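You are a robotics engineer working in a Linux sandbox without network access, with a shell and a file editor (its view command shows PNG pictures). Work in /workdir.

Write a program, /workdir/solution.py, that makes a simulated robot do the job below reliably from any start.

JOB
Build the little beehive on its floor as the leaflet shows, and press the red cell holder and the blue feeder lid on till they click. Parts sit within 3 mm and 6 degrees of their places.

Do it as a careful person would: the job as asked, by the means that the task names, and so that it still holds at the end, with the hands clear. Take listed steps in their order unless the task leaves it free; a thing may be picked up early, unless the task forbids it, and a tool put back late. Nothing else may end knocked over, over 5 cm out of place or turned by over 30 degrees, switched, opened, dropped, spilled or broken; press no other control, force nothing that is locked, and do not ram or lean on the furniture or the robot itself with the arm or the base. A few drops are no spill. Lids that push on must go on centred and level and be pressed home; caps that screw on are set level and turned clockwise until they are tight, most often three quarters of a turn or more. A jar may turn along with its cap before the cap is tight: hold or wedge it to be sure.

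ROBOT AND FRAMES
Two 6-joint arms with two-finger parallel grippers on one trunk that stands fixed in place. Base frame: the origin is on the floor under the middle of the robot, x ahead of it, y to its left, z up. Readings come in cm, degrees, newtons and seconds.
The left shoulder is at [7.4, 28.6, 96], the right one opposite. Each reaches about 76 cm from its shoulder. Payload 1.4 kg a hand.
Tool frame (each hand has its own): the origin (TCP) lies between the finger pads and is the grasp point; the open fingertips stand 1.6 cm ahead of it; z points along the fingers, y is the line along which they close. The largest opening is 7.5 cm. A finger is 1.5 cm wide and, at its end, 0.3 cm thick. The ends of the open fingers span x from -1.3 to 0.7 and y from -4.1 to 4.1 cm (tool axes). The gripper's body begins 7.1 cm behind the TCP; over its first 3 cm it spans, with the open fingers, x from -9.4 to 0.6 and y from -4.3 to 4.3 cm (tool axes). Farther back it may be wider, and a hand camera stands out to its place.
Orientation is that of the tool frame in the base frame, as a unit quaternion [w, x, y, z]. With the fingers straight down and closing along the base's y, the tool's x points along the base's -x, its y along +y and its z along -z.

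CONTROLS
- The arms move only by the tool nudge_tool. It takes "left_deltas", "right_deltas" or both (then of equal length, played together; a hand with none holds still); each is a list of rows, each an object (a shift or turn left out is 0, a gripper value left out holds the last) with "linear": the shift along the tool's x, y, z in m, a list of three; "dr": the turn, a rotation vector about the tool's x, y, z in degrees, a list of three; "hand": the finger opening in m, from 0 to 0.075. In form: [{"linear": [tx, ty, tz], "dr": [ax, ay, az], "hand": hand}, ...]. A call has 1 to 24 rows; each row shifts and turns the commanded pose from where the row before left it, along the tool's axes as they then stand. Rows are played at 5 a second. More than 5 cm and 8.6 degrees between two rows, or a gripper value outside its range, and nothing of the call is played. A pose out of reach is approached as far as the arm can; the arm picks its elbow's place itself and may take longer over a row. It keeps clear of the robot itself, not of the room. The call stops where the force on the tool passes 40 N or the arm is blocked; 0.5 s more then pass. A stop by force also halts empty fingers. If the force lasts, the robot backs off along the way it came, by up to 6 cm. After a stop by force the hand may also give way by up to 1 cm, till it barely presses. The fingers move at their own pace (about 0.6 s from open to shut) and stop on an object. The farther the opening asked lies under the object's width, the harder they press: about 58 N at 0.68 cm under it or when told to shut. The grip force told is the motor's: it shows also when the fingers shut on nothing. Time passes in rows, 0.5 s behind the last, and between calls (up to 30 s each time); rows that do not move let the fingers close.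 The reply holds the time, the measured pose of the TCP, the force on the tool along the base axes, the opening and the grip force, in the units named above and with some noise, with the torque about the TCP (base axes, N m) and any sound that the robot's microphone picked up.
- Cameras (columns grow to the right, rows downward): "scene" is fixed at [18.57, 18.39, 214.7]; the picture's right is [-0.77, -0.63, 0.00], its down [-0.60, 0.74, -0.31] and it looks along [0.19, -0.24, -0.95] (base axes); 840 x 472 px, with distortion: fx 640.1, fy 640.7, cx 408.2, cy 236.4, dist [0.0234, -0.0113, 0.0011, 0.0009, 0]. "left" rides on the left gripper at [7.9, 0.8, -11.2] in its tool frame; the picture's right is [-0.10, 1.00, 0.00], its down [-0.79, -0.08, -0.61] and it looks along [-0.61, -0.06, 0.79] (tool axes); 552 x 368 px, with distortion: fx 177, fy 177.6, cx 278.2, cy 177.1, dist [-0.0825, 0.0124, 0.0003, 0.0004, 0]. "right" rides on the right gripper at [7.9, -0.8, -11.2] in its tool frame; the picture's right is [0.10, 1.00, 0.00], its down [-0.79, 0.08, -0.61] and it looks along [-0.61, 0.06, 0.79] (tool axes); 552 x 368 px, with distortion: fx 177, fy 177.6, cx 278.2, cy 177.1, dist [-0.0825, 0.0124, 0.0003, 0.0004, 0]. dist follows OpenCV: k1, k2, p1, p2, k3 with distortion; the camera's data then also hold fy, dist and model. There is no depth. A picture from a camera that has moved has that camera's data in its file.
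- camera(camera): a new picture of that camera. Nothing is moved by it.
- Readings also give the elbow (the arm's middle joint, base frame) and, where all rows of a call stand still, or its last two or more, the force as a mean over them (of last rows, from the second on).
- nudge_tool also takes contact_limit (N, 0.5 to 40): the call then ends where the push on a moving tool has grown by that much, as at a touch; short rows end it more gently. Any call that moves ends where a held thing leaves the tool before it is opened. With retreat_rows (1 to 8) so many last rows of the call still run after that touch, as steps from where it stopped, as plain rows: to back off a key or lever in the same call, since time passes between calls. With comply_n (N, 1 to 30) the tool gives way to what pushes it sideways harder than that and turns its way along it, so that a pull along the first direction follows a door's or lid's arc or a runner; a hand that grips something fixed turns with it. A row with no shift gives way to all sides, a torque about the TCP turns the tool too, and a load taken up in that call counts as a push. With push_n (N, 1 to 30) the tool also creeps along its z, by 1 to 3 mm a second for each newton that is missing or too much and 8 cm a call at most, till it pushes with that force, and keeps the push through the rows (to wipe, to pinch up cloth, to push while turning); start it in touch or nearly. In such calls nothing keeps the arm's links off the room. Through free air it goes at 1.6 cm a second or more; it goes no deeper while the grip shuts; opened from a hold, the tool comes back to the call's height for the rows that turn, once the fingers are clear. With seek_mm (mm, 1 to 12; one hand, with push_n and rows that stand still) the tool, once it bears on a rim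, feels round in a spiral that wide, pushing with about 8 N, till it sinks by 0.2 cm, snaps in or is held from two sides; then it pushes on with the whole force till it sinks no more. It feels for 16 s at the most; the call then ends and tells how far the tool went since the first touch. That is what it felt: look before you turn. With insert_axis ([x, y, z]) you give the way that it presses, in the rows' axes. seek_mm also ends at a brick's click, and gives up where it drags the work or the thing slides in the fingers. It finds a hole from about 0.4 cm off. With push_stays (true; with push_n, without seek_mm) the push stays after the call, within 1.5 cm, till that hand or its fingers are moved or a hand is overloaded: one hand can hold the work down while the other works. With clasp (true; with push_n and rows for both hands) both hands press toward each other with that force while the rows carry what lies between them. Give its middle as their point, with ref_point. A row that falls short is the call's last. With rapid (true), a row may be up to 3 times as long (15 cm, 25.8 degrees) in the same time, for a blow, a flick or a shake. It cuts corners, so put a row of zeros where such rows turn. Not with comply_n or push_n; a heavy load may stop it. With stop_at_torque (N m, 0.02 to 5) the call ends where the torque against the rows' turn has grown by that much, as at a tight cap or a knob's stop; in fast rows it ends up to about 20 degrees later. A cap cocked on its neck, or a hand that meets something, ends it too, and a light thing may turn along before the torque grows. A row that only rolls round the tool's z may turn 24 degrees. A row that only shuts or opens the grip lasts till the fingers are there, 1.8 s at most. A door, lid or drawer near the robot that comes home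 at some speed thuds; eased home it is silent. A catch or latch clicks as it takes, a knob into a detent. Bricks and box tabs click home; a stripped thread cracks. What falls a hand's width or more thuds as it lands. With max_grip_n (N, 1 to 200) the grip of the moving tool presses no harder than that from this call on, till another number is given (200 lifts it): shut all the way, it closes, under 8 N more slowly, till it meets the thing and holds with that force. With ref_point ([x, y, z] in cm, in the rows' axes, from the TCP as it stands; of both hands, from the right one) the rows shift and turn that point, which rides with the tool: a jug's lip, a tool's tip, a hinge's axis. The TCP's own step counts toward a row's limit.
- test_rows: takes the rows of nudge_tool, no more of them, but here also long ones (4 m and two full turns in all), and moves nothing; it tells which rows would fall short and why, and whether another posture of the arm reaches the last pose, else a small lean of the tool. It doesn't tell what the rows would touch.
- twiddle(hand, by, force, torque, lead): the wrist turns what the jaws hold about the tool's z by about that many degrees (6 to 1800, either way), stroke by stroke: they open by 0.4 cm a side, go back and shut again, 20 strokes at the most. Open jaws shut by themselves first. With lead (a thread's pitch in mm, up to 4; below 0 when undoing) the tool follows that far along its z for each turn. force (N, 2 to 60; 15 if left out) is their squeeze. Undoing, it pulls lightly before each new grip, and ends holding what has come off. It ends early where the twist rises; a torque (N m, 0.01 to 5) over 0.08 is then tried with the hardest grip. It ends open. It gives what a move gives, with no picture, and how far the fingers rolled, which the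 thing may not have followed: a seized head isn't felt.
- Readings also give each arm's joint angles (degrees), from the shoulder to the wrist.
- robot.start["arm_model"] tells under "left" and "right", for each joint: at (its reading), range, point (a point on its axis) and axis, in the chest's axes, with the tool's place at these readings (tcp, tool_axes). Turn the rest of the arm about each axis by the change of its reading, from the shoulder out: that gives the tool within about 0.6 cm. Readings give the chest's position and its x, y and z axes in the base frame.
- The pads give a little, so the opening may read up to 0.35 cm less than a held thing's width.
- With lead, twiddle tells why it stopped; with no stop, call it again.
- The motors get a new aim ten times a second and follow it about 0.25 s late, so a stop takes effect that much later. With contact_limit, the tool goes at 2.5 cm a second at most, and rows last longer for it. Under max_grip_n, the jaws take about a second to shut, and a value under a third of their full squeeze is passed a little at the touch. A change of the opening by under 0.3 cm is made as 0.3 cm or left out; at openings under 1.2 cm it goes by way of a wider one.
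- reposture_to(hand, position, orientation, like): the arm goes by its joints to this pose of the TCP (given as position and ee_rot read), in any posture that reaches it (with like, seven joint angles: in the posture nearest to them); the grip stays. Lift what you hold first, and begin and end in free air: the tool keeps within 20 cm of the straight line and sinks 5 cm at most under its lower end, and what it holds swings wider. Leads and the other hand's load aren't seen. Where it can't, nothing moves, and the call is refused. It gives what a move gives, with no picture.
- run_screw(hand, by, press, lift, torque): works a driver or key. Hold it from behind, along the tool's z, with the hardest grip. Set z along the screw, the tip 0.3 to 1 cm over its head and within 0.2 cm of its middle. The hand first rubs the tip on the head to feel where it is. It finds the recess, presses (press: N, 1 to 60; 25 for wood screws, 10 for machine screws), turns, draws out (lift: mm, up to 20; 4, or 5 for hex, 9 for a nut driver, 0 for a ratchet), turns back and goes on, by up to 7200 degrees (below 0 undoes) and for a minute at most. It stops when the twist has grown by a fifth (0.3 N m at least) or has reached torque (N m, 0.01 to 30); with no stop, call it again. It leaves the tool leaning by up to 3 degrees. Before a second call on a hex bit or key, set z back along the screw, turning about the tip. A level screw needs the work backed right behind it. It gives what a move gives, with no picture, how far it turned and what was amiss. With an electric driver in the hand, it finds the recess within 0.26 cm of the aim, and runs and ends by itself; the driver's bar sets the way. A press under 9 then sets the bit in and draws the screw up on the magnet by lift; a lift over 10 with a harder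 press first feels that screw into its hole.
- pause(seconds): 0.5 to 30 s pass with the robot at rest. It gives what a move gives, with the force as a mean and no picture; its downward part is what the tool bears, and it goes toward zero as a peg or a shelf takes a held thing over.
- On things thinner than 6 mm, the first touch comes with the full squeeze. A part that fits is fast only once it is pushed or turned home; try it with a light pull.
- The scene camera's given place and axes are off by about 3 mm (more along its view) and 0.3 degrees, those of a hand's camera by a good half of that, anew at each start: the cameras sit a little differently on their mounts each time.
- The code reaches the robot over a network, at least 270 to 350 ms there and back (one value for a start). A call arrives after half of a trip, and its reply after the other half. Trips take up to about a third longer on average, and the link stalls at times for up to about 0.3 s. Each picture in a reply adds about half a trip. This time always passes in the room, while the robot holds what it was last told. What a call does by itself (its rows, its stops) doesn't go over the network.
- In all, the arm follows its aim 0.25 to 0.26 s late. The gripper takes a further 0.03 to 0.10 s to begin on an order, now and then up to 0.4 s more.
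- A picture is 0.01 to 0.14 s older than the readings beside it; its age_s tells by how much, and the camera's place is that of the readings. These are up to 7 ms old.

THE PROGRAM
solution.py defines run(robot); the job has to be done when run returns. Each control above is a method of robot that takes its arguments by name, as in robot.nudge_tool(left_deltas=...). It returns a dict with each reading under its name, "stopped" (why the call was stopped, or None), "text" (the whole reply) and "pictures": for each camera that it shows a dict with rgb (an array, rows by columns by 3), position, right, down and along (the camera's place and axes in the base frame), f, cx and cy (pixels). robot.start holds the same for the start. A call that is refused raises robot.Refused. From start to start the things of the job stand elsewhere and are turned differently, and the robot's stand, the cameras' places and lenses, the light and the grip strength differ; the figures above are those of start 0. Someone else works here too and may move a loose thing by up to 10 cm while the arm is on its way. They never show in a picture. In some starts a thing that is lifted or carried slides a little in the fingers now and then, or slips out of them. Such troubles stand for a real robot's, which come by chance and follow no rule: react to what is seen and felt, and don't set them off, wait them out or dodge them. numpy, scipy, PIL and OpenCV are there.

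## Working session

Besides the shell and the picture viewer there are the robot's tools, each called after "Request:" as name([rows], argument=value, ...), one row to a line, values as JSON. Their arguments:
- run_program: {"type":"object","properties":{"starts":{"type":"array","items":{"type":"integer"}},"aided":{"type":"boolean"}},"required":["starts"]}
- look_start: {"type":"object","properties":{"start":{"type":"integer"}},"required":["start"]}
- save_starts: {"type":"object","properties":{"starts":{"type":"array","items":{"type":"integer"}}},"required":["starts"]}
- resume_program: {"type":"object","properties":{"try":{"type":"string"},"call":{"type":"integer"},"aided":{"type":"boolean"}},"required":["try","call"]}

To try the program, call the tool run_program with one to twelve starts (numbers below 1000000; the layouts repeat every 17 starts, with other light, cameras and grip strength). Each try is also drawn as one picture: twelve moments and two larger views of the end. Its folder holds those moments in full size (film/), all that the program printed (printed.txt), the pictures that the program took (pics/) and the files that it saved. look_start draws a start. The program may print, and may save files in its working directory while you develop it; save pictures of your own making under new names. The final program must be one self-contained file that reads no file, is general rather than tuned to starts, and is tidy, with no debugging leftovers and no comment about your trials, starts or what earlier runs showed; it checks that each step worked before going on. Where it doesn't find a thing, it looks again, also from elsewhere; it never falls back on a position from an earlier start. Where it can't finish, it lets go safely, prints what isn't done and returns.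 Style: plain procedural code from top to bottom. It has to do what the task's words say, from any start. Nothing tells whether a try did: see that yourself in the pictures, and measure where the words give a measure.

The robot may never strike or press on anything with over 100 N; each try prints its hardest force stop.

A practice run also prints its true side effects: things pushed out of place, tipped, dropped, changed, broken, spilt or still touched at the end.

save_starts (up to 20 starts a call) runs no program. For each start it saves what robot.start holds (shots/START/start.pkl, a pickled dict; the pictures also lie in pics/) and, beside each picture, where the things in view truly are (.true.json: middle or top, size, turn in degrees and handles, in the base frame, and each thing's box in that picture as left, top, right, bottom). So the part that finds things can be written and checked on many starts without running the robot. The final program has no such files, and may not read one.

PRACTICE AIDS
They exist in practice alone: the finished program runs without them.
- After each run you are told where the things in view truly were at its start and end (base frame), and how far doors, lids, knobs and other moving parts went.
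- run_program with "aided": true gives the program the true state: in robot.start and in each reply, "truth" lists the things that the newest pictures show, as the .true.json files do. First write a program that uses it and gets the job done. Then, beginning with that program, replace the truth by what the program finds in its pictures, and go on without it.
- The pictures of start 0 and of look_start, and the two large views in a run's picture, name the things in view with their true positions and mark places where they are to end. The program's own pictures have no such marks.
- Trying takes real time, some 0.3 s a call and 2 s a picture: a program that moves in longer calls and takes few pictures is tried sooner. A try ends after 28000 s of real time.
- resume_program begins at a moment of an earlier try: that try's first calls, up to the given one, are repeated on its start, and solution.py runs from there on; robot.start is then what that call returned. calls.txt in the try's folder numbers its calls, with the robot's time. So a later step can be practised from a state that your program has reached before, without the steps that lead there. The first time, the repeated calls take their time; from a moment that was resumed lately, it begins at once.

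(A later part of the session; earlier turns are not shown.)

```bash
cd /workdir && cat src/i_move.py src/j_look.py
```

```text
# ------------------------------------------------------------------------------------------------------------- moving
# A joint's command has to lead its reading by a steady sag and, while it turns, by the slack of its friction. Both are
# learnt on the way. A joint that breaks loose goes some least way, so a smaller change needs a run-up.

SAG = np.array([0.0, -0.27, 0.0, -0.2, 0.0, 0.05])
SLACK = np.array([0.4, 1.35, 0.82, 0.64, 0.72, 0.6])
LEAST_CHANGE = np.array([0.25, 0.5, 0.45, 0.35, 0.35, 0.35])
RUN_UP = np.array([0.7, 1.1, 1.1, 1.0, 1.0, 1.0])
RUN_UP_WAY = np.array([1, 1, 1, -1, 1, 1])
RUN_UP_ERROR = np.array([0.12, 0.23, 0.35, 0.22, 0.15, 0.18])
STIFFNESS = np.array([80.0, 80.0, 80.0, 10.0, 10.0, 10.0])      # N m per radian
JOINT_SETS = np.array(list(itertools.product((0, 1), repeat=6)))
SHOULDER = np.eye(6)[1]
TCP = np.zeros(3)
HEARD = []


def take_readings(reply):
    HEARD.extend(sound for sound in ("click", "snap") if sound in reply["text"])
    for hand in HANDS:
        ARMS[hand]["opening"] = reply[hand + "_opening"]
        assume(hand, read_joints(reply, hand))


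def has_clicked():
    """Whether the part that is next has been heard to click home."""
    return bool(HEARD) and any(PARTS[name]["clicks"] for name in ORDER[len(BUILT):][:1])


def wake_arms(robot):
    """Takes the first readings, and sets the cameras where they are said to be."""
    pictures = robot.start["pictures"]
    take_readings(robot.start)
    put("scene camera", camera_pose(pictures["scene"]))
    for hand in HANDS:
        ARMS[hand].update(command=ARMS[hand]["joints"], sag=SAG, slack=SLACK, seen_at=None, width=0.0,
                          doubt=np.array([np.diag([0.2, slack / 4]) ** 2 for slack in SLACK]))
        put(hand + " camera", where(hand) @ inverse(read_tool(robot.start, hand)) @ camera_pose(pictures[hand]), hand)


def doubt_sag(hand, degrees):
    ARMS[hand]["doubt"][:, 0, 0] += degrees ** 2


def point_rates(hand, point, joints=None):
    """The jacobian for a point in the tool's axes."""
    joints = ARMS[hand]["joints"] if joints is None else joints
    rates = jacobian(hand, joints)
    rates[:3] += np.cross(np.radians(rates[3:].T), true_tool(hand, joints)[:3, :3] @ point).T
    return rates


def lead_for(hand, joints, point, force):
    """How far the joints' commands have to lead for a point of the tool to bear upward with a force."""
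    return np.degrees(np.degrees(point_rates(hand, point, joints)[2]) / 100 * force / STIFFNESS)


def sag_at(hand, joints):
    """The lead that holds the arm in a posture, with what it carries."""
    middles = {name: into(where(hand), carried(where(name), SOLIDS[name].mean(axis=0))) for name in held_by(hand)}
    return ARMS[hand]["sag"] + sum(lead_for(hand, joints, middles[name], PARTS[name]["weight"]) for name in middles)


def learnt_lead(hand):
    return {key: ARMS[hand][key].copy() for key in ("sag", "slack", "doubt")}


def learn_lead(hand, way, shortfall):
    """A Kalman step for each joint's sag and slack, from how far it fell short of its aim when turning that way, or
    strayed when it was to stand still."""
    arm, rates = ARMS[hand], np.c_[(way != 0) | (np.abs(shortfall) > 0.25), way]
    spread = np.einsum("jab,jb->ja", arm["doubt"], rates)
    gain = spread / (np.sum(spread * rates, axis=1) + RUN_UP_ERROR ** 2)[:, None]
    arm["sag"] = np.clip(arm["sag"] + gain[:, 0] * np.clip(shortfall, -0.8, 0.8), -3, 3)
    arm["slack"] = np.clip(arm["slack"] + gain[:, 1] * np.clip(shortfall, -0.4, 0.4), SLACK / 3, SLACK * 2.5)
    arm["doubt"] += np.diag([0.05, 0.015]) ** 2 - gain[:, :, None] * spread[:, None]


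def rows_through(hand, commands):
    tools = [tool_at(hand, joints) for joints in [ARMS[hand]["command"], *commands]]
    return [row_between(*pair) for pair in zip(tools, tools[1:])]


def stay_put(robot, hand, reply):
    """Makes the place where the arm has got to its command again."""
    command = ARMS[hand]["joints"]
    try:
        take_readings(robot.reposture_to(hand=hand, position=reply[hand + "_position"],
                                         orientation=reply[hand + "_ee_rot"], like=reply[hand + "_joint angles"]))
    except robot.Refused:
        return
    ARMS[hand].update(command=command, sag=SAG)
    doubt_sag(hand, 0.3)


def play(robot, hand, commands, opening=None):
    """Plays joint commands as rows, and makes sure that the arm got through and still has what it held."""
    arm = ARMS[hand]
    commands = np.clip(commands, JOINT_LOW + (0, 0, 6, 0, 0, 0), JOINT_HIGH)
    commands = postures_along(hand, [arm["command"], *commands], 4.6, 8.0)
    rows = rows_through(hand, commands)
    if opening is not None:
        rows[0]["hand"] = min(opening, 7.5) / 100
    for first in range(0, len(rows), 24):
        reply = robot.nudge_tool(**{hand + "_deltas": rows[first:first + 24]})
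        take_readings(reply)
        arm["command"] = arm["joints"] if reply["stopped"] else commands[first:first + 24][-1]
        hindered = reply["stopped"] or "out of reach" in reply["text"]
        if "out of reach" in reply["text"] and "other arm" not in reply["text"]:
            SHUNNED[hand].append((arm["command"], 20))
        if hindered:
            stay_put(robot, hand, reply)
        if held_by(hand) and arm["opening"] < arm["width"] / 3:
            name = held_by(hand)[0]
            forget(name)
            raise Trouble(f"the {name} slipped out of the fingers")
        if hindered or "thud" in reply["text"]:
            raise Trouble(f"the {hand} arm was hindered" if hindered else "something has fallen")
    return reply


def set_grip(robot, hand, opening):
    play(robot, hand, [ARMS[hand]["command"]] * 3, opening)
    doubt_sag(hand, 0.3)


def travel(robot, hand, goal, opening=None):
    """Takes the arm briskly to a posture, clear of everything."""
    arm, goal = ARMS[hand], np.clip(goal, JOINT_LOW + (2, 2, 10, 2, 2, 2), JOINT_HIGH - 2)
    if np.abs(goal - arm["joints"]).max() < 3 and (opening is None or abs(opening - arm["opening"]) < 0.3):
        return
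    way = plan_way(hand, goal)[1]
    last = next((corner for corner in way[::-1] if np.abs(goal - corner).max() > 1), way[0])
    rest = goal + sag_at(hand, goal)
    end = rest + arm["slack"] * np.clip((goal - last) / 3, -0.6, 0.6)
    fine = postures_along(hand, [arm["command"], *way[1:-1], end], 0.75, 1.45)
    steps = {0, 2, *range(5, len(fine), 3 if held_by(hand) else 5), *(len(fine) - back for back in (1, 2, 4))}
    commands = [posture for step, posture in enumerate(fine) if step in steps] + [end, rest]
    trial = robot.test_rows(**{hand + "_deltas": rows_through(hand, commands[::-1 - len(commands) // 24][::-1])})
    if "would meet" in trial["text"]:
        SHUNNED[hand].append((goal, 20))
        raise Trouble(f"the {hand} arm can't get there")
    reply = play(robot, hand, commands, opening)
    doubt_sag(hand, 0.2)
    if np.abs(goal - arm["joints"]).max() > 3.5:
        stay_put(robot, hand, reply)


def park(robot, hand):
    travel(robot, hand, REST[hand])


def go_to(robot, hand, tool, opening=None):
    """Takes the tool briskly to a pose; the other arm makes way first where it has to."""
    goal = joints_to_read(hand, tool)
    if is_in_way(other_hand(hand), goal):
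        park(robot, other_hand(hand))
    travel(robot, hand, goal, opening)


def creep(robot, hand, change, free=True, run_up=False):
    """Turns the joints slowly by change and leaves them slack. In free air it learns their sag and slack."""
    arm, way = ARMS[hand], np.sign(change)
    if run_up:
        way = np.where(np.abs(change) < RUN_UP, np.abs(way) * RUN_UP_WAY, way)
    aim = arm["joints"] + change
    rest = aim + sag_at(hand, aim)
    end = rest + way * arm["slack"]
    if run_up:
        ramp = [end - share * way * (RUN_UP + 2 * arm["slack"]) for share in (1, 1, 0.75, 0.5, 0.25, 0)]
    else:
        count = max(2, len(postures_along(hand, [arm["joints"], aim], 0.6, 1.8)))
        ramp = list(np.linspace(end - change - 0.1 * way * arm["slack"], end, count + 1))
    play(robot, hand, ramp + [end, end, rest])
    if free:
        learn_lead(hand, way, aim - arm["joints"])


def best_change(hand, rates, wanted, run_up=False):
    """The change that does most of what the wanted one does, by these weighed rates. Each joint that turns adds its
    own error, and one that would turn by under its least change without a run-up is unsure."""
    joints, miss, used = ARMS[hand]["joints"], rates @ wanted, rates.T * JOINT_SETS[:, :, None]
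    changes = np.linalg.solve(used @ used.transpose(0, 2, 1) + 0.01 * np.eye(6), (used @ miss)[..., None])[..., 0]
    changes = (np.clip(joints + changes, JOINT_LOW + SLACK + 0.5, JOINT_HIGH - SLACK - 0.5) - joints) * JOINT_SETS
    errors = np.where(run_up | (np.abs(changes) > LEAST_CHANGE), RUN_UP_ERROR * 0.5, LEAST_CHANGE)
    costs = length(np.hstack([changes @ rates.T - miss, errors * JOINT_SETS * length(rates.T)]))
    return changes[run_up + np.argmin(costs[int(run_up):])]


def steer(robot, hand, goal, point=TCP, twist=0.4, free=True):
    """One slow step toward a tool pose, judged at a point in the tool's axes. twist: the turn that hardly matters."""
    rates = point_rates(hand, point) / np.array([0.06, 0.06, 0.1, 0.7, 0.7, twist])[:, None]
    change = best_change(hand, rates, joints_to_read(hand, goal) - ARMS[hand]["joints"])
    if change.any():
        creep(robot, hand, change, free)


def glide(robot, hand, goal, point=TCP, twist=0.4, within=0.25):
    """Moves the hand slowly, and straight up or down, to a tool pose."""
    def miss():
        return carried(goal, point) - carried(where(hand), point)

    lead, steps = learnt_lead(hand), int(abs(miss()[2]) / 3.2) + 4
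    for step in range(1, steps + 3):
        rise = miss()[2]
        ARMS[hand]["doubt"][:, 1, 1] += 0.15 ** 2 * (step >= steps)
        steer(robot, hand, shifted(z=rise / np.ceil(abs(rise) / 3.5 + 1e-6) - rise) @ goal, point, twist)
        if length(miss()) < within:
            return
        if length(miss()) < within + 0.4 and step >= steps:
            break
    ARMS[hand].update(lead)
    if length(miss()) > within + 0.4:
        raise Trouble(f"the {hand} hand is blocked")


def is_in_reach(hand, tool):
    joints = joints_to_read(hand, tool)
    return np.all((joints > JOINT_LOW + (0, 0, 14, 0, 0, 0)) & (joints < JOINT_HIGH))


def lift(robot, hand, height, gently=True):
    """Raises the hand straight up, as far as the arm reaches."""
    start = where(hand)
    rises = [1.0] * gently + list(np.linspace(gently, height, int(np.ceil((height - gently) / 3.5)) + 1)[1:])
    for rise in rises:
        if rise <= 1 or is_in_reach(hand, shifted(z=rise) @ start):
            steer(robot, hand, shifted(z=rise) @ start, free=rise > 1)


def sink(robot, hand, goal, point=TCP, twist=0.4):
    """Lowers the hand along the upright line through the goal till it bears on something or is well under the goal."""
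    step = 0.7
    while step < 1.5 and where(hand)[2, 3] > goal[2, 3] - 0.4 and not has_clicked():
        height = where(hand)[2, 3]
        steer(robot, hand, shifted(z=height - step - goal[2, 3]) @ goal, point, twist, free=False)
        if height - where(hand)[2, 3] < 0.35:
            step += 0.5 if where(hand)[2, 3] > goal[2, 3] + 0.2 else 1


def bear_down(robot, hand, force):
    """Sets the arm to press straight down with about this force, in newtons, from where it stands."""
    arm = ARMS[hand]
    end = arm["joints"] + sag_at(hand, arm["joints"]) + lead_for(hand, arm["joints"], TCP, -force)
    return play(robot, hand, postures_along(hand, [arm["command"], end], 0.8, 2) + [end])


# ------------------------------------------------------------------------------------------------------------ looking

ERROR_SPREAD = np.array([0.5, 0.7, 0.7, 1.5, 1.5, 1.5, 0.3, 0.3, 0.3])
HAND_SPREAD = np.array([0.5, 0.5, 0.5, 1.2, 1.2, 1.2])
SURVEY = [(15, -32, 110, 78, 0, 0), (-22, -10, 92, 80, 0, 0), (-25, 22, 55, 84, 0, 0), (10, 10, 70, 82, 0, 0)]
SURE = {"leaflet": 0.2, "roof": 0.42, "crown": 0.3, "floor": 0.22, "stand": 0.3, "box": 0.35,
        "grille": 0.45, "dish": 0.42, "lid": 0.45, "block": 0.4, "holder": 0.45, "cup": 0.45,
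        **dict.fromkeys(IN_STAND, 0.36)}
STEADY, PLAIN, DOUBTFUL = 0.71, 0.62, 0.42      # of the evidence that a thing is where it is believed to be
WELL_AIMED, BADLY_AIMED = 0.77, 0.6             # of the edges that fit in a hand's view
FARTHEST = 75.0                                 # ahead of the robot, at which a part can still be fetched
UNSURE = set()                                  # parts that may have tipped over or come to lie on something


def take_views(robot, cameras):
    return [make_view(camera, robot.camera(camera=camera)["pictures"][camera]) for camera in cameras]


def learn_error(hand):
    """Makes the arm's error explain where the hand has been seen to be."""
    arm, seen = ARMS[hand], where(hand)
    for _ in range(2):
        tool = true_tool(hand, arm["joints"])
        miss = (step_between(tool, seen).reshape(2, 3) @ tool[:3, :3].T).ravel()
        rates = np.c_[jacobian(hand, arm["joints"] + arm["error"][:6]), np.eye(6)[:, :3]] * ERROR_SPREAD
        arm["error"] = arm["error"] + ERROR_SPREAD * np.linalg.lstsq(rates, miss, rcond=None)[0]
    arm["seen_at"] = arm["joints"]


def fit_views(views, spreads, boldness=1):
    """Fits the hands, the things on the table and, within these spreads, the things that are in doubt."""
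    hands = sorted((hand for hand in HANDS if any(hand in view["camera"] for view in views)), key=held_by)
    names, doubts = others_than("leaflet"), {}
    spreads = {name: spread * boldness for name, spread in spreads.items()}
    for hand in hands:
        arm = ARMS[hand]
        moved = 99 if arm["seen_at"] is None else np.abs(arm["joints"] - arm["seen_at"]).max()
        doubts[hand] = HAND_SPREAD * min((0.2 + moved / 30) * boldness, 1)
        for name in set(spreads) & set(held_by(hand)):
            lock_on([view for view in views if hand in view["camera"]], family(name), name, spreads[name])
        for share in (1, 0.3) if moved > 15 else (1,):
            lock_on(views, names, hand, doubts[hand] * share)
    for name in spreads:
        lock_on(views, family(name), name, spreads[name])
    free = {name: table_spread(name, 0.15, 0.7) for name in names if WORLD[name]["parent"] is None}
    free.update({view["camera"]: np.full(6, 0.2) for view in views if "scene" in view["camera"]}, **doubts)
    free.update(spreads)
    fit = refine(views, names, free, {name: WORLD[name]["pose"] for name in free})
    for hand in hands:
        learn_error(hand)
    return fit


def colour_seen(views, name):
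    """How many of the points inside a thing the views should show, and in what share of them its colour shows."""
    points, matches = carried(where(name), SOLIDS[name]), []
    for view in views:
        pixels, inside = project(view, points)
        hiding = [other for other in things() if other != name]
        inside &= ~robot_hides(view["camera"], points) & ~things_hide(view["camera"], points, hiding)
        matches += list(shares_of(view, values_at(view["soft"], pixels[inside])) @ paint_of(name))
    return len(matches), np.sum(matches) / max(1, len(matches))


def evidence(views, fit, name):
    """How well edges and colours bear out a thing's pose, from 0 to 1. What hardly shows isn't doubted."""
    counts, shares = np.transpose([fit[member] for member in family(name)])
    count, colour = colour_seen(views, name) if name not in BUILT + ["floor"] * bool(BUILT) else (0, 0.0)
    by_colour = max(0.25, counts.sum() / 400 - 0.1) + (1.5 * count * colour + 6) / (count + 12)
    return min((counts @ shares + 10) / (counts.sum() + 14), by_colour)


def find_swing(views, name):
    """Searches how far a held part has swung about the line between the pads, and puts it so if that fits clearly
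    better. Returns the angle."""
    hand, now, spread, swings = holder_of(name), where(name), slip_spread(name, 1), []
    pads = where(hand) @ shifted(z=0.9)
    for angle in range(-50, 51, 5):
        put(name, pads @ turned(y=angle) @ inverse(pads) @ now, hand)
        lock_on(views, family(name), name, spread, 40)
        fit = refine(views, family(name), {name: spread}, {name: WORLD[name]["pose"]})
        by_chance = (angle != 0) * (0.03 + 1.2 / np.sqrt(fit[name][0] + 1))
        swings.append((evidence(views, fit, name) - by_chance, angle, where(name)))
    _, angle, frame = max(swings, key=lambda swing: swing[0])
    put(name, frame if angle else now, hand)
    return angle


def look(robot, cameras, spreads):
    """Takes pictures and fits them, with wider spreads where needed. Makes sure that the things in doubt are there."""
    views, before, fits = take_views(robot, cameras), (dict(WORLD), dict(ARMS)), []
    for boldness in (1, 2.5, 5):
        for state, start in zip((WORLD, ARMS), before):
            state.update({name: dict(entry) for name, entry in start.items()})
        fit = fit_views(views, spreads, boldness)
        scores = {name: evidence(views, fit, name) for name in spreads}
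        fits.append((sum(scores.values()) - 0.02 * boldness, scores, dict(WORLD), dict(ARMS)))
        if min(scores.values()) > PLAIN:
            break
    _, scores, world, arms = max(fits, key=lambda entry: entry[0])
    WORLD.update(world)
    for hand in HANDS:
        ARMS[hand] = before[1][hand]
        ARMS[hand].update(arms[hand])
    for name in filter(holder_of, spreads):
        if scores[name] < STEADY and find_swing(views, name):
            raise Trouble(f"the {name} has swung in the fingers")
    if min(scores.values()) < DOUBTFUL:
        raise Trouble(f"the {min(scores, key=scores.get)} isn't where it was expected")


def find_in_place(views, name):
    """Looks whether a part that has been lost is in a slot of the stand or on its seat. Returns whether it is."""
    places = [("stand", slot) for slot in IN_STAND.values()] * (name in IN_STAND)
    places += [(PARTS[name]["carrier"], PARTS[name]["seat"])] * (name == ORDER[len(BUILT)])
    last = where(name)
    for carrier, place in [(carrier, where(carrier) @ place) for carrier, place in places if carrier in things()]:
        taken = any(length(where(other)[:3, 3] - place[:3, 3]) < 1 for other in things() if other in IN_STAND)
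        if length((place - last)[:2, 3]) < 8 and not taken:
            put(name, place, carrier)
            lock_on(views, [name], name, seat_spread(name, 1))
            fit = refine(views, [name], {name: seat_spread(name, 1)}, {name: WORLD[name]["pose"]})
            if fit[name][0] > 30 and evidence(views, fit, name) > 0.72:
                return True
            put(name, last, "nowhere")
    return False


def find(views, name, within=None):
    """Searches the views for a thing that stands on the table, or for one that has strayed within some distance and may
    lie anyhow. Keeps it where it fits best, if that is well enough."""
    if name in PARTS and find_in_place(views, name):
        return 1.0
    last = where(name)
    if within is None:
        score, frame = search(views, name, RESTS[name][0])
    else:
        near = length((CELLS - last[:3, 3])[:, :2]) < within + size_of(name) / 2
        area = GROUND["ours"] & near & (CELLS[:, 0] < FARTHEST)
        found = [search(views, name, rest, area=area, askew=askew) for rest in RESTS[name] for askew in (False, True)]
        found.append(search(views, name, shifted(*-last[:2, 3]) @ last, [(*last[:2, 3], 0, 0)], area, True))
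        score, frame = max(found, key=lambda pair: pair[0])
    put(name, *((frame, None) if score > SURE[name] else (last, "nowhere")))
    return score


def settle_turn(views, name):
    """Turns a thing round that looks nearly the same after half a turn, if it fits clearly better that way."""
    now = where(name)
    kept, other = (search(views, name, RESTS[name][0], [(*now[:2, 3], yaw_of(now) + turn, 0)]) for turn in (0, 180))
    put(name, other[1] if other[0] > 1.05 * kept[0] + 0.01 else now)


def take_posture(robot, posture):
    for hand in HANDS:
        mirror = [1 if hand == "left" else -1, 1, 1, 1, 1, 1]
        travel(robot, hand, np.array(posture, float) * mirror, None if held_by(hand) else 7.5)


def find_bearings(robot):
    """Finds the table and the large things with the scene camera alone, with the arms now here and now there, and then
    how the cameras sit on the hands."""
    for name in SURE:
        put(name, np.eye(4), "nowhere")
    for name, members in COMES_WITH.items():
        for member, place in members.items():
            put(member, place, name)
    for posture in SURVEY:
        take_posture(robot, posture)
        views = take_views(robot, ["scene"])
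        if not TABLE_TINT:
            learn_table_tint(views[0])
        map_ground(views[0])
        for name in 2 * missing_things():
            if name not in SMALL and name not in things():
                find(views, name)
        if set(missing_things()) <= set(SMALL):
            break
    take_posture(robot, SURVEY[0])
    for hand, view in zip(HANDS, take_views(robot, HANDS)):
        camera = view["camera"]
        refine([view], [hand], {camera: np.array([0.15, 0.15, 0.2, 0.17, 0.17, 0.17])}, {camera: WORLD[camera]["pose"]})
        learn_table_tint(view)


def take_aim(view, hand):
    """Finds how a hand points from the things that its camera shows; by their colours first where that is unknown or
    their edges fit badly. Returns the share of the edges that fit."""
    names, start, aims = [name for name in others_than("leaflet") if hand not in lineage(name)], where(hand), []
    for attempt in range(4):
        put(hand, start)
        if attempt or ARMS[hand]["seen_at"] is None:
            aim_by_colour(view, hand)
        for share in (1, 0.3):
            lock_on([view], names, hand, HAND_SPREAD * share)
        aims.append((overall(refine([view], names, {hand: HAND_SPREAD * 0.3}, {hand: where(hand)})), where(hand)))
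        if aims[-1][0] > WELL_AIMED:
            break
    share, frame = max(aims, key=lambda aim: aim[0])
    put(hand, frame)
    return share


def missing_things():
    return [name for name in SURE if WORLD[name]["parent"] == "nowhere"]


def was_seen(name):
    return where(name)[2, 3] > TABLE / 2


def free_parts():
    """The parts that lie by themselves, with nothing in or on them."""
    return [name for name in PARTS if WORLD[name]["parent"] is None and family(name) == [name]]


def check_top(fit):
    """Where a part from the crown board on plainly isn't on its carrier any more, it and those after it are to be built
    again. What it carried has strayed too, unless the lid holds it together."""
    for name in BUILT[ORDER.index("crown"):]:
        if name in fit and fit[name][0] > 100 and fit[name][1] < 0.5 and fit[PARTS[name]["carrier"]][1] > 0.7:
            for member in [name] if "lid" in family(name) and name == "dish" else family(name):
                forget(member)
            del BUILT[BUILT.index(name):]
            return


def survey(robot):
    """Checks what is on the table and searches for what is missing, from one posture after another till all is found.
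    At first all parts stand on the table; one that is missed later has strayed."""
    first = not GROUND["ours"].any()
    if len(TABLE_TINT) < 3:
        find_bearings(robot)
    for count, posture in enumerate(SURVEY):
        take_posture(robot, posture)
        views = take_views(robot, ["scene", *HANDS])
        aimed = views[:1] + [view for hand, view in zip(HANDS, views[1:]) if take_aim(view, hand) > BADLY_AIMED]
        for name in filter(holder_of, things()):
            find_swing(views, name)
        fit = fit_views(views, {name: slip_spread(name, 2) for name in filter(holder_of, things())})
        for name in [name for name in fit if WORLD[name]["parent"] is None and evidence(aimed, fit, name) < DOUBTFUL]:
            forget(name)
        check_top(fit)
        for view in aimed:
            map_ground(view)
        for name in missing_things():
            strayed = not first and name in PARTS and was_seen(name) and not (name == "floor" and BUILT)
            UNSURE.update([name] * bool(strayed))
            find(aimed, name, 50 if strayed else None)
        GROUND["ours"] |= known_cells(others_than("leaflet"))
        for name in {"floor", "crown"} & set(filter(is_standing, free_parts())):
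            settle_turn(aimed, name)
        if count >= first and set(SURE if first else PARTS) <= set(things()):
            return


def inspect(robot, name):
    """Looks closely, from two sides, at how a part lies that may have strayed."""
    for hand in HANDS:
        travel(robot, hand, plan_watch(other_hand(hand), name, 0), 7.5)
    views = take_views(robot, HANDS)
    forget(name)
    fit_views(views, {})
    find(views, name, 8)
    if name not in things():
        raise Trouble(f"the {name} isn't where it was expected")


def slip_spread(name, scale):
    """The spread of a held part, in its own axes: it can shift and turn between the pads, and little across them."""
    across = np.abs(WORLD[name]["pose"][1, :3])
    spread = np.r_[0.25 - 0.19 * across, 0.8 + 1.7 * across] * scale
    spread[5] *= 1e-3 if PARTS[name]["round"] else 1
    return spread


def seat_spread(name, scale):
    return np.array([0.15, 0.15, 0.15, 1.5, 1.5, 1e-3 if PARTS[name]["round"] else 1.5]) * scale


def carrier_spreads(name, scale):
    """The spreads of a thing that carries another, and of what it stands on the table with."""
    base = lineage(name)[-1]
    spreads = {base: table_spread(base, 0.3 * scale, 2 * scale)}
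    if name != base:
        spreads[name] = seat_spread(name, 0.5) * (1, 1, 0.1, 0.1, 0.1, 0.3)
    return spreads


def rest_spreads(name, scale):
    """The spreads of a thing at rest, and of what carries it."""
    if WORLD[name]["parent"] is None:
        return {name: table_spread(name, 0.5 * scale, 4 * scale)}
    return {**carrier_spreads(WORLD[name]["parent"], scale), name: seat_spread(name, scale)}
```

```bash
cd /workdir && cat src/h_plan.py
```

```text
# ----------------------------------------------------------------------------------------------------------- planning
# Choices are weighed by costs; BARRED or more means that it can't be done.

BARRED = 100.0
REGRASP = 14.0          # above this cost a part is set down and taken anew, where that is cheaper
REST = {"left": np.array([15.0, -32, 110, 78, 0, 0]), "right": np.array([-15.0, -32, 110, 78, 0, 0])}
WAY_ROOM = 3.5          # that a brisk move keeps from everything
MOST_INWARD = 72.0      # the swing at which an arm meets the trunk
SHUNNED = {hand: [] for hand in HANDS}      # postures in which a step has failed, each with its cost
OPENINGS = {}                               # what best_opening has worked out
TRUNK = make_shape([(-20, 14, -50, 50, 0, 97), (-20, 12, -14, 14, 97, 160)], spacing=20)


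def skin(hulls, spacing):
    """Points all over these convex pieces."""
    points = []
    for face in np.vstack([hull["faces"] for hull in hulls]):
        count = int(np.ceil(length(face - np.roll(face, 1, axis=0)).max() / spacing))
        points += [(i, j, count - i - j) @ face / count for i in range(count + 1) for j in range(count + 1 - i)]
    points = np.array(points)
    spread = np.unique(np.round(points / spacing), axis=0, return_index=True)[1]
    return np.vstack([points[spread]] + [hull["corners"] for hull in hulls])


FINGER_SKIN = np.vstack([skin(FINGER_HULLS[:1], 0.5), skin(FINGER_HULLS[1:], 1.2)])
PALM_SKIN = skin(PALM_HULLS + CAMERA_HULLS, 2.0)
ROUGH_SKINS = skin(FINGER_HULLS, 4.0), skin(PALM_HULLS + CAMERA_HULLS, 4.0)
HAND_CORNERS = np.vstack([PALM_HULLS[0]["corners"], CAMERA_HULLS[0]["corners"]])
LINK_SKINS = {index: skin([LINK_HULLS[index]], spacing) for index, spacing in ((2, 6.0), (3, 3.5))}
HAND_MARGINS = np.r_[np.tile(0.07 * (1.6 - FINGER_SKIN[:, 2]), 2), np.full(len(PALM_SKIN), 1.0)]


def hand_points(opening, finger=FINGER_SKIN, palm=PALM_SKIN):
    finger = finger + (0, opening / 2, 0)
    return np.vstack([finger, finger * (1, -1, 1), palm])


def hand_room(tool, opening, names):
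    """The least room, up to 1 cm, that the hand has beyond its margins."""
    points = carried(tool, hand_points(opening))
    room = min(1.0, np.min(points[:, 2] - np.minimum(HAND_MARGINS, 0.75)) - TABLE + 0.1)
    for name in names:
        local = into(where(name), points)
        near = outside_bounds(SHAPES[name], local) < HAND_MARGINS + room
        if near.any():
            room = min(room, np.min(depth_outside(SHAPES[name], local[near]) - HAND_MARGINS[near]))
    return room


def crowding(hand, tool, opening, names):
    """The cost of the nearness of a hand and its forearm to these things."""
    room = hand_room(tool, opening, names)
    if room < -0.15:
        return BARRED * (1 - room)
    frames = joint_frames(hand, joints_to_read(hand, tool))
    forearm = np.vstack([carried(frames[index], points) for index, points in LINK_SKINS.items()])
    gap = min([gaps_to(name, where(name), forearm) for name in names] + [forearm[:, 2].min() - TABLE])
    return BARRED if gap < 1.5 else 8 * max(0.3 - room, 0) + 1 - room + max(4 - gap, 0)


def strain(hand, tools, placing=False):
    """The cost of tool poses for the arm's joints and for coming near to the trunk or the table. A stretched arm is
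    unsteady, which matters most in placing."""
    joints = joints_to_read(hand, tools)
    room = np.minimum(joints - JOINT_LOW, JOINT_HIGH - joints)
    room[..., 0] = np.minimum(room[..., 0], MOST_INWARD + joints[..., 0] * np.sign(ARM_FOOT[hand][1]))
    nearest = np.min(tools[..., ::2, :3] @ HAND_CORNERS.T, axis=-1) + tools[..., ::2, 3]
    room = np.concatenate([room, nearest - (TRUNK["high"][0], TABLE)], axis=-1)
    tight = np.maximum(1 - room[..., :7] / (40, 40, 60, 18, 70, 35, 10), 0)
    stretched = (60 if placing else 8) * np.maximum(1 - room[..., 2] / 40, 0) ** 2
    shunned = sum(cost * np.maximum(1 - length(joints - posture) / 30, 0) for posture, cost in SHUNNED[hand])
    barred = BARRED * (room < (5, 5, 16, 4, 8, 6, 3.5, 0.5)).any(axis=-1)
    return tight ** 2 @ (3, 3, 6, 2, 3, 3, 5) + stretched + shunned + barred


def lifting_strain(hand, name, tools, placing=False):
    """The cost of holding a part with these tool poses and of lifting it from there."""
    lifted = strain(hand, shifted(z=max(PARTS[name]["lift"], 2.5) + 2) @ tools)
    rolled = is_round(name) & (np.abs(tools[..., 2, 1]) > 0.3)
    return strain(hand, tools, placing) + np.where(lifted < BARRED, lifted / 2, lifted) + BARRED * rolled


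def grasp_strain(hand, name, frames, placing=False):
    """The cost of holding a part at these poses, for each of its grasps, in the turn that suits the arm best."""
    part = PARTS[name]
    tools = frames[..., None, None, :, :] @ part["turns"][:, None] @ part["grasps"]
    return lifting_strain(hand, name, tools, placing).min(axis=-2) + part["costs"]


def holder_of(name):
    return WORLD[name]["parent"] if WORLD[name]["parent"] in HANDS else None


def tool_for(name, frame):
    """The pose of the tool that brings the part it holds to this pose."""
    return frame @ inverse(WORLD[name]["pose"])


def rough_cost(name, starts, goals):
    """The cost of taking a part from start to goal poses in one grasp, whatever stands in the way."""
    costs = [0.6 * grasp_strain(hand, name, starts) + grasp_strain(hand, name, goals, True) for hand in HANDS]
    return np.min(costs, axis=(0, -1))


def others_than(name):
    return [other for other in things() if name not in lineage(other)]


def slanted(grasps, skew, lean):
    """The grasps, turned about the part's upright and leant aside, with the fingertips kept in their place."""
    out = turned(z=skew) @ grasps @ turned(x=lean)
    out[..., 3] += (grasps - out) @ (0, 0, 1.6, 1)
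    return out


def best_opening(hand, tool, width, slant):
    """The cost of a hand's nearness to things as it stands round a part, and the opening for that."""
    key = hash((hand, tool.tobytes(), width, *(where(name).tobytes() for name in things())))
    if key not in OPENINGS:
        wide = min(width + 2.4 + slant / 15, 7.5)
        OPENINGS[key] = min((crowding(hand, tool, opening, things()) + wide - opening, opening)
                            for opening in np.maximum(wide - np.array([0, 0.8, 1.4]), width + 0.7))
    return OPENINGS[key]


def best_grasp(name, goal, slants=((0, 0),)):
    """The best plan to take a part to the goal with one of these pairs of skew and lean; None if there is none. A part
    that is taken at a slant comes to lie squarely in the fingers."""
    part = PARTS[name]
    square = part["turns"][:, None] @ part["grasps"]
    grasps = np.concatenate([slanted(square, *slant) for slant in slants], axis=1)
    slant_of, widths = np.repeat(np.abs(slants), len(part["widths"]), axis=0), np.tile(part["widths"], len(slants))
    own_costs = np.tile(part["costs"], len(slants)) + slant_of @ (1 / 6, 1 / 4)
    square = np.tile(square, (1, len(slants), 1, 1))
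    tools = where(name) @ grasps, goal @ square
    costs = [np.array([lifting_strain(hand, name, tools[end], end) + own_costs for hand in HANDS]) for end in (0, 1)]
    openings = {}
    while True:
        totals = 0.6 * costs[0].min(axis=1) + costs[1].min(axis=1)
        side, index = np.unravel_index(totals.argmin(), totals.shape)
        if totals[side, index] >= BARRED / 2:
            return None
        keys = [(end, side, costs[end][side, :, index].argmin(), index) for end in (0, 1)]
        hand, width, slant = HANDS[side], widths[index], slant_of[index].sum()
        if all(key in openings for key in keys):
            return {"cost": totals[side, index], "hand": hand, "opening": openings[keys[0]], "width": width,
                    "grasp": grasps[keys[0][2], index], "square": square[keys[0][2], index], "slant": slant}
        end, _, way, _ = key = next(key for key in keys if key not in openings)
        tool = tools[end][way, index]
        if end == 0:
            cost, openings[key] = best_opening(hand, tool, width, slant)
        else:
            cost, openings[key] = crowding(hand, tool, width + 0.7, others_than(name)), None
        costs[end][side, way, index] += cost


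def best_placing(name, goal):
    """The cost and the tool's pose to put a held part at the goal, in the turn that suits the arm best."""
    hand, tools = holder_of(name), tool_for(name, goal @ PARTS[name]["turns"])
    costs = lifting_strain(hand, name, tools, True)
    costs += [crowding(hand, tool, ARMS[hand]["width"] + 0.7, others_than(name)) for tool in tools]
    return costs.min(), tools[costs.argmin()]


def plan_grasp(name, goal):
    """The hand, grasp and opening to take a part to the goal; at a slant only if no hand can take it squarely."""
    if name not in loose_things() or best_grasp(name, where(name)):
        return best_grasp(name, goal)
    skews = range(-45, 46, 15) if is_standing(name) and not is_round(name) else [0]
    return best_grasp(name, goal, list(itertools.product(skews, (0, -7, 7, -14, 14))))


def moving_cost(name, goal):
    """The cost of bringing a part to the goal in one grasp, from the hand or from where it lies."""
    if holder_of(name):
        return best_placing(name, goal)[0]
    plan = plan_grasp(name, goal)
    return plan["cost"] if plan else BARRED


def seating_cost(name):
    """The cost of bringing a part to its seat in one square grasp."""
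    if holder_of(name):
        return best_placing(name, seat_of(name))[0]
    plan = best_grasp(name, seat_of(name))
    return plan["cost"] if plan else BARRED


def fetching_cost(name, spot, site):
    """The cost of taking a part from this spot to its seat, with the hive at that site built up to it. If it lies on
    its side there, the cost of standing it up."""
    now, cost = dict(WORLD), 0
    put(name, spot)
    if not is_standing(name):
        cost = moving_cost(name, settled(name, RESTS[name][0]))
    elif name in ORDER:
        put("floor", site)
        for earlier in ORDER[len(BUILT):ORDER.index(name)]:
            put(earlier, seat_of(earlier), PARTS[earlier]["carrier"])
        cost = seating_cost(name)
    WORLD.update(now)
    return cost


def footprint(name, margin):
    low, high = SHAPES[name]["low"] - margin, SHAPES[name]["high"] + margin
    return corners(*(np.linspace(low[i], high[i], int((high[i] - low[i]) / 1.5) + 2) for i in (0, 1)), (0.5,))


def table_poses(xs, ys, turns):
    return np.array([shifted(x, y, TABLE) @ turned(z=turn) for x, y, turn in corners(xs, ys, turns)])


def spread_over(frames, points):
    return np.einsum("nij,mj->nmi", frames[:, :3, :3], points) + frames[:, None, :3, 3]


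def gaps_to(name, frame, points):
    """How near each set of points comes to a thing at that pose."""
    return outside_bounds(SHAPES[name], into(frame, points)).min(axis=-1)


def table_cost(points, room):
    """The cost of each set of points for lying off the table, or with less than this room from anything unknown."""
    known = known_cells(things()) | GROUND["ours"]
    clear = (known | (off_table(CELLS) > -1.5)).reshape(90, -1).astype(np.uint8)
    clear = cv2.morphologyEx(clear, cv2.MORPH_CLOSE, np.ones((3, 3)))
    gaps = cell_values(cv2.distanceTransform(clear, cv2.DIST_L2, 5), points).min(axis=-1)
    free = (cell_values(known, points) & (off_table(points) < -0.5)).all(axis=-1)
    return BARRED * ~free + np.maximum(room - gaps, 0) ** 2 / 4


def site_points(sites):
    """The table that the hive needs at these poses of its floor."""
    return spread_over(sites, np.vstack([footprint("floor", 0.3), footprint("roof", 0.3)]))


def unlike(frames, costs, shift, turn):
    """The indices of these poses by rising cost, leaving out what is barred and what is much like an earlier one."""
    costs, turns = costs.copy(), np.array([yaw_of(frame) for frame in frames])
    while costs.size and costs.min() < BARRED:
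        index = costs.argmin()
        near = length((frames - frames[index])[:, :2, 3]) < shift
        costs[near & (abs(wrapped(turns - turns[index])) < turn)] = np.inf
        yield index


def building_cost(site, set_aside):
    """The cost of all grasps that it takes to build the hive at a site, with some small parts taken out of the way."""
    now = dict(WORLD)
    for name in set_aside:
        forget(name)
    cost = 0 if np.allclose(site, where("floor")) else moving_cost("floor", site)
    put("floor", site)
    for name in ORDER:
        if cost < BARRED:
            direct = seating_cost(name) if name in things() else BARRED
            put(name, seat_of(name), PARTS[name]["carrier"])
            regrasp = 2 if name in set_aside else 5 if name in SMALL else 12
            cost += direct if direct < REGRASP else min(direct, seating_cost(name) / 1.6 + regrasp)
    WORLD.update(now)
    return cost


def choose_site():
    """Where the hive is best built, and the small parts that lie in the way there."""
    sites = table_poses(np.arange(32, 60, 2), np.arange(-18, 15, 2), range(0, 360, 15))
    sites = np.vstack([where("floor")[None], sites])
    points, costs, in_way = site_points(sites), np.r_[0, np.full(len(sites) - 1, 4.0)], {}
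    for name in others_than("floor"):
        gaps = gaps_to(name, where(name), points)
        if name in SMALL:
            in_way[name] = gaps < 1.5
            costs += np.where(in_way[name], 2.5, 0.3 * np.maximum(4 - gaps, 0))
        elif WORLD[name]["parent"] is None:
            costs += np.where(gaps < 1, BARRED, 0.6 * np.maximum(4 - gaps, 0))
    costs[1:] += table_cost(points[1:], 8)
    costs[0] = min(costs[0], 10)
    rough, free = costs.copy(), np.flatnonzero(costs < BARRED)
    rough[free[1:]] += rough_cost("floor", sites[0], sites[free[1:]])
    for name in ("grille", "block", "box", FRAMES[0], FRAMES[2], "dummy", "crown", "lid", "roof"):
        seats = sites[free] @ seat_in_hive(name)
        at_seat = np.min([grasp_strain(hand, name, seats, True) for hand in HANDS], axis=(0, -1))
        direct = rough_cost(name, where(name), seats) if name in things() else at_seat
        rough[free] += np.minimum(direct, at_seat + 9) * (1.7 if name in IN_STAND else 1) / 1.5
    best = np.inf, 0
    for count, index in enumerate(itertools.islice(unlike(sites, rough, 5, 25), 30)):
        if count < 6 or best[0] > BARRED:
            cost = costs[index] + building_cost(sites[index], [name for name in in_way if in_way[name][index]])
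            best = min(best, (cost, index))
    return sites[best[1]], [name for name in in_way if in_way[name][best[1]]]


def choose_spot(name, site, on_side=False):
    """A free pose on the table, off the hive's site, that a part can be put at. Best is one from which it can be taken
    straight to its seat; else one that is unlike its present pose will do. None if there is no such pose. A tipped part
    that can't be stood up at once goes on its side first."""
    part, hand = PARTS[name], holder_of(name)
    if not (hand or plan_grasp(name, where(name))):
        return None
    turns = np.arange(0, 360, 45) if on_side else np.arange(0, 360 / len(part["turns"]), 22.5)
    spots = table_poses(np.arange(22, 68, 2), np.arange(-46, 47, 2), turns)
    points = spread_over(spots, footprint(name, 0.3))
    gaps = np.min([gaps_to(other, where(other), points) for other in others_than(name)]
                  + [gaps_to(other, site, points) - 1 for other in ("floor", "roof")], axis=0)
    costs = table_cost(points, 14) + np.where(gaps > 1.5, 0.5 * np.maximum(7 - gaps, 0), BARRED)
    rest = shifted(z=-TABLE) @ RESTS[name][on_side]
    goals = spots[costs < BARRED] @ turned(z=yaw_of(rest)) if on_side else site @ seat_in_hive(name)
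    spots, costs = spots[costs < BARRED] @ rest, costs[costs < BARRED]
    if hand:
        rough = lifting_strain(hand, name, tool_for(name, spots[:, None] @ part["turns"]), True).min(axis=1)
    else:
        away = length((spots - where(name))[:, :2, 3])
        alike = np.abs(spots - where(name))[:, :2, :2].max(axis=(1, 2)) * (on_side or not part["round"]) + away / 12
        costs += 20 * (alike < 0.5)
        rough = np.minimum(rough_cost(name, where(name), spots), BARRED / 3 + away / 3)
    rough += np.minimum(rough_cost(name, spots, goals), BARRED / 4)
    best = BARRED, None
    for count, index in enumerate(itertools.islice(unlike(spots, costs + rough, 3, 20), 90)):
        if count < 12 or best[0] > BARRED / 3 * (1 + on_side / 2):
            cost = costs[index] + moving_cost(name, spots[index])
            if cost < best[0]:
                cost += min(fetching_cost(name, spots[index], site), BARRED / 3 * (1 + on_side / 2))
                best = min(best, (cost, spots[index]), key=lambda pair: pair[0])
    if best[1] is None and not on_side and tilt_of(where(name)) > 45 and len(RESTS[name]) > 1:
        return choose_spot(name, site, True)
    return best[1]


def other_hand(hand):
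    return HANDS[hand == "left"]


def held_by(hand):
    return [name for name in things() if hand in lineage(name)]


def hand_and_load(hand):
    """Points on a hand and on what it holds, in the tool's axes."""
    tool = inverse(where(hand))
    load = [carried(tool @ where(name), SHAPES[name]["points"][::1 + len(SHAPES[name]["points"]) // 90])
            for name in held_by(hand)]
    return np.vstack([hand_points(ARMS[hand]["opening"] if load else 7.5, *ROUGH_SKINS)] + load)


def is_clear(hand):
    """Whether a hand and its load are well away from the table and the things on it."""
    points = carried(where(hand), hand_and_load(hand))
    gaps = [gaps_to(name, where(name), points) for name in things() if hand not in lineage(name)]
    return min(gaps + [points[:, 2].min() - TABLE]) > 2


def way_room(hand, postures, other_hulls):
    """For each posture: how near it comes to things, to the trunk and to the other arm, and how high it is above the
    table."""
    points = spread_over(np.array([true_tool(hand, joints) for joints in postures]), hand_and_load(hand))
    frames = np.array([joint_frames(hand, joints) for joints in postures])
    whole = np.hstack([points] + [spread_over(frames[:, index], part) for index, part in LINK_SKINS.items()])
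    to_things = [gaps_to(name, where(name), whole) for name in things() if hand not in lineage(name)]
    to_trunk = depth_outside(TRUNK, whole.reshape(-1, 3)).reshape(len(postures), -1).min(axis=1)
    to_arm = [(into(frame, whole) @ hull["planes"][:, :3].T + hull["planes"][:, 3]).max(axis=2).min(axis=1) - 1.5
              for hull, frame in other_hulls]
    swing = max(map(size_of, held_by(hand)), default=0) / 12        # how far a load may be off its way
    gaps = np.min(to_things + [to_trunk + 99], axis=0) - swing, to_trunk, np.min(to_arm, axis=0)
    return np.array(gaps), points[..., 2].min(axis=1) - TABLE


def way_cost(gaps, heights):
    touches = np.vstack([gaps, heights]) < 0.5
    return np.sum(np.maximum(WAY_ROOM - gaps, 0) ** 2) + 20 * touches.sum() + np.maximum(11 - heights, 0).sum() / 5


def postures_along(hand, corners_of_way, shift, turn):
    """Postures along straight joint moves, no more than about a shift and a turn of the tool apart."""
    postures = []
    for first, second in zip(corners_of_way, corners_of_way[1:]):
        tools = [tool_at(hand, joints) for joints in np.linspace(first, second, 7)]
        steps = np.array([step_between(*pair) for pair in zip(tools, tools[1:])])
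        count = 6 * max(length(steps[:, :3]).max() / shift, length(steps[:, 3:]).max() / turn)
        postures += list(np.linspace(first, second, max(1, int(np.ceil(count))) + 1)[1:])
    return postures


def plan_way(hand, goal):
    """The cost and the corners, in joint angles, of the clearest way from the arm's posture to the goal."""
    start, hulls = ARMS[hand]["joints"], robot_hulls(other_hand(hand))
    best = np.inf, None
    for first, second, drawn_in in sorted(itertools.product((0, 12, 28), (0, 12, 28), (0, 0.45)), key=sum):
        vias = [np.clip(end + rise * np.array([0, -1, 0, 1, 0, 0]), JOINT_LOW + 3, JOINT_HIGH - 3)
                for end, rise in ((start, first), (goal, second))]
        vias[1:1] = [(1 - drawn_in) * (vias[0] + vias[1]) / 2 + drawn_in * REST[hand]] if drawn_in else []
        effort = (first + second + 60 * drawn_in) / 20
        if effort < best[0]:
            way = [start, *vias, goal]
            gaps, heights = way_room(hand, [start, *postures_along(hand, way, 3, 12), goal], hulls)
            gaps[1] += max(WAY_ROOM - gaps[1, [0, -1]].min(), 0)      # as near to the trunk as the ends are will do
            best = min(best, (effort + way_cost(gaps[:, 1:], heights[1:]), way), key=lambda pair: pair[0])
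    return best


def assume(hand, joints):
    ARMS[hand]["joints"] = joints
    put(hand, true_tool(hand, joints))


def is_in_way(other, goal):
    """Whether the way of one arm to a posture would be clearer with the other arm parked."""
    hand, now = other_hand(other), ARMS[other]["joints"]
    cost = plan_way(hand, goal)[0]
    if cost < 1 or np.abs(now - REST[other]).max() < 5:
        return False
    assume(other, REST[other])
    cost -= plan_way(hand, goal)[0]
    assume(other, now)
    return cost > 1


def plan_watch(worker, name, drop):
    """The posture from which the other hand's camera best sees a part in the worker's hand come down by drop."""
    hand, now = other_hand(worker), {side: ARMS[side]["joints"] for side in HANDS}
    hulls, eye = robot_hulls(worker), where(hand + " camera")
    assume(worker, joints_to_read(worker, shifted(z=-drop) @ where(worker)))
    hulls += robot_hulls(worker)
    low, high = np.maximum(SHAPES[name]["low"], (-99, -99, PARTS[name]["rims"][-1]["key"][2])), SHAPES[name]["high"]
    points = carried(where(name), corners(*np.linspace(low, np.minimum(high, (99, 99, low[2] + 2.5)), 4).T))
    target, best_range = points.mean(axis=0), 19 + 0.35 * length(high - low)
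    options = corners(np.arange(-180, 180, 15), (25, 40, 55, 70), (-80, -40, 0, 40, 80))
    sights = np.tile([tool_pose(target, *option) for option in options], (4, 1, 1))
    ranges = np.repeat(best_range + np.array([0, 4, 9, 16]), len(options))
    tools = sights @ turned(y=6) @ shifted(*-WORLD[hand + " camera"]["pose"][:3, 3])
    tools[:, :3, 3] -= ranges[:, None] * sights[:, :3, 2]
    tools, ranges = np.vstack([tools, where(hand)[None]]), np.r_[ranges, length(target - eye[:3, 3])]
    lines = np.vstack([sights[:, :3, 2], unit(target - eye[:3, 3])])
    alike = lines @ unit(target - where(worker + " camera")[:3, 3])
    costs = strain(hand, tools) / 2 + np.abs(ranges - best_range) / 4 + 4 * alike ** 2 + 6 * (lines[:, 2] + 0.65) ** 2
    costs[-1] += -0.8 if lines[-1] @ eye[:3, 2] > 0.7 else BARRED
    best = BARRED / 2, REST[hand]
    for index in np.argsort(costs)[:300]:
        if costs[index] < best[0]:
            joints = joints_to_read(hand, tools[index])
            gaps, heights = way_room(hand, [joints], hulls)
            if min(gaps.min(), heights[0] - 2) > 3:
                assume(hand, joints)
                hidden = robot_hides(hand + " camera", points) | things_hide(hand + " camera", points, loose_things())
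                cost = costs[index] + 8 * hidden.mean() + 3 * way_cost(gaps - 1, heights)
                best = min(best, (cost, joints), key=lambda pair: pair[0])
    for side in HANDS:
        assume(side, now[side])
    return best[1]
```

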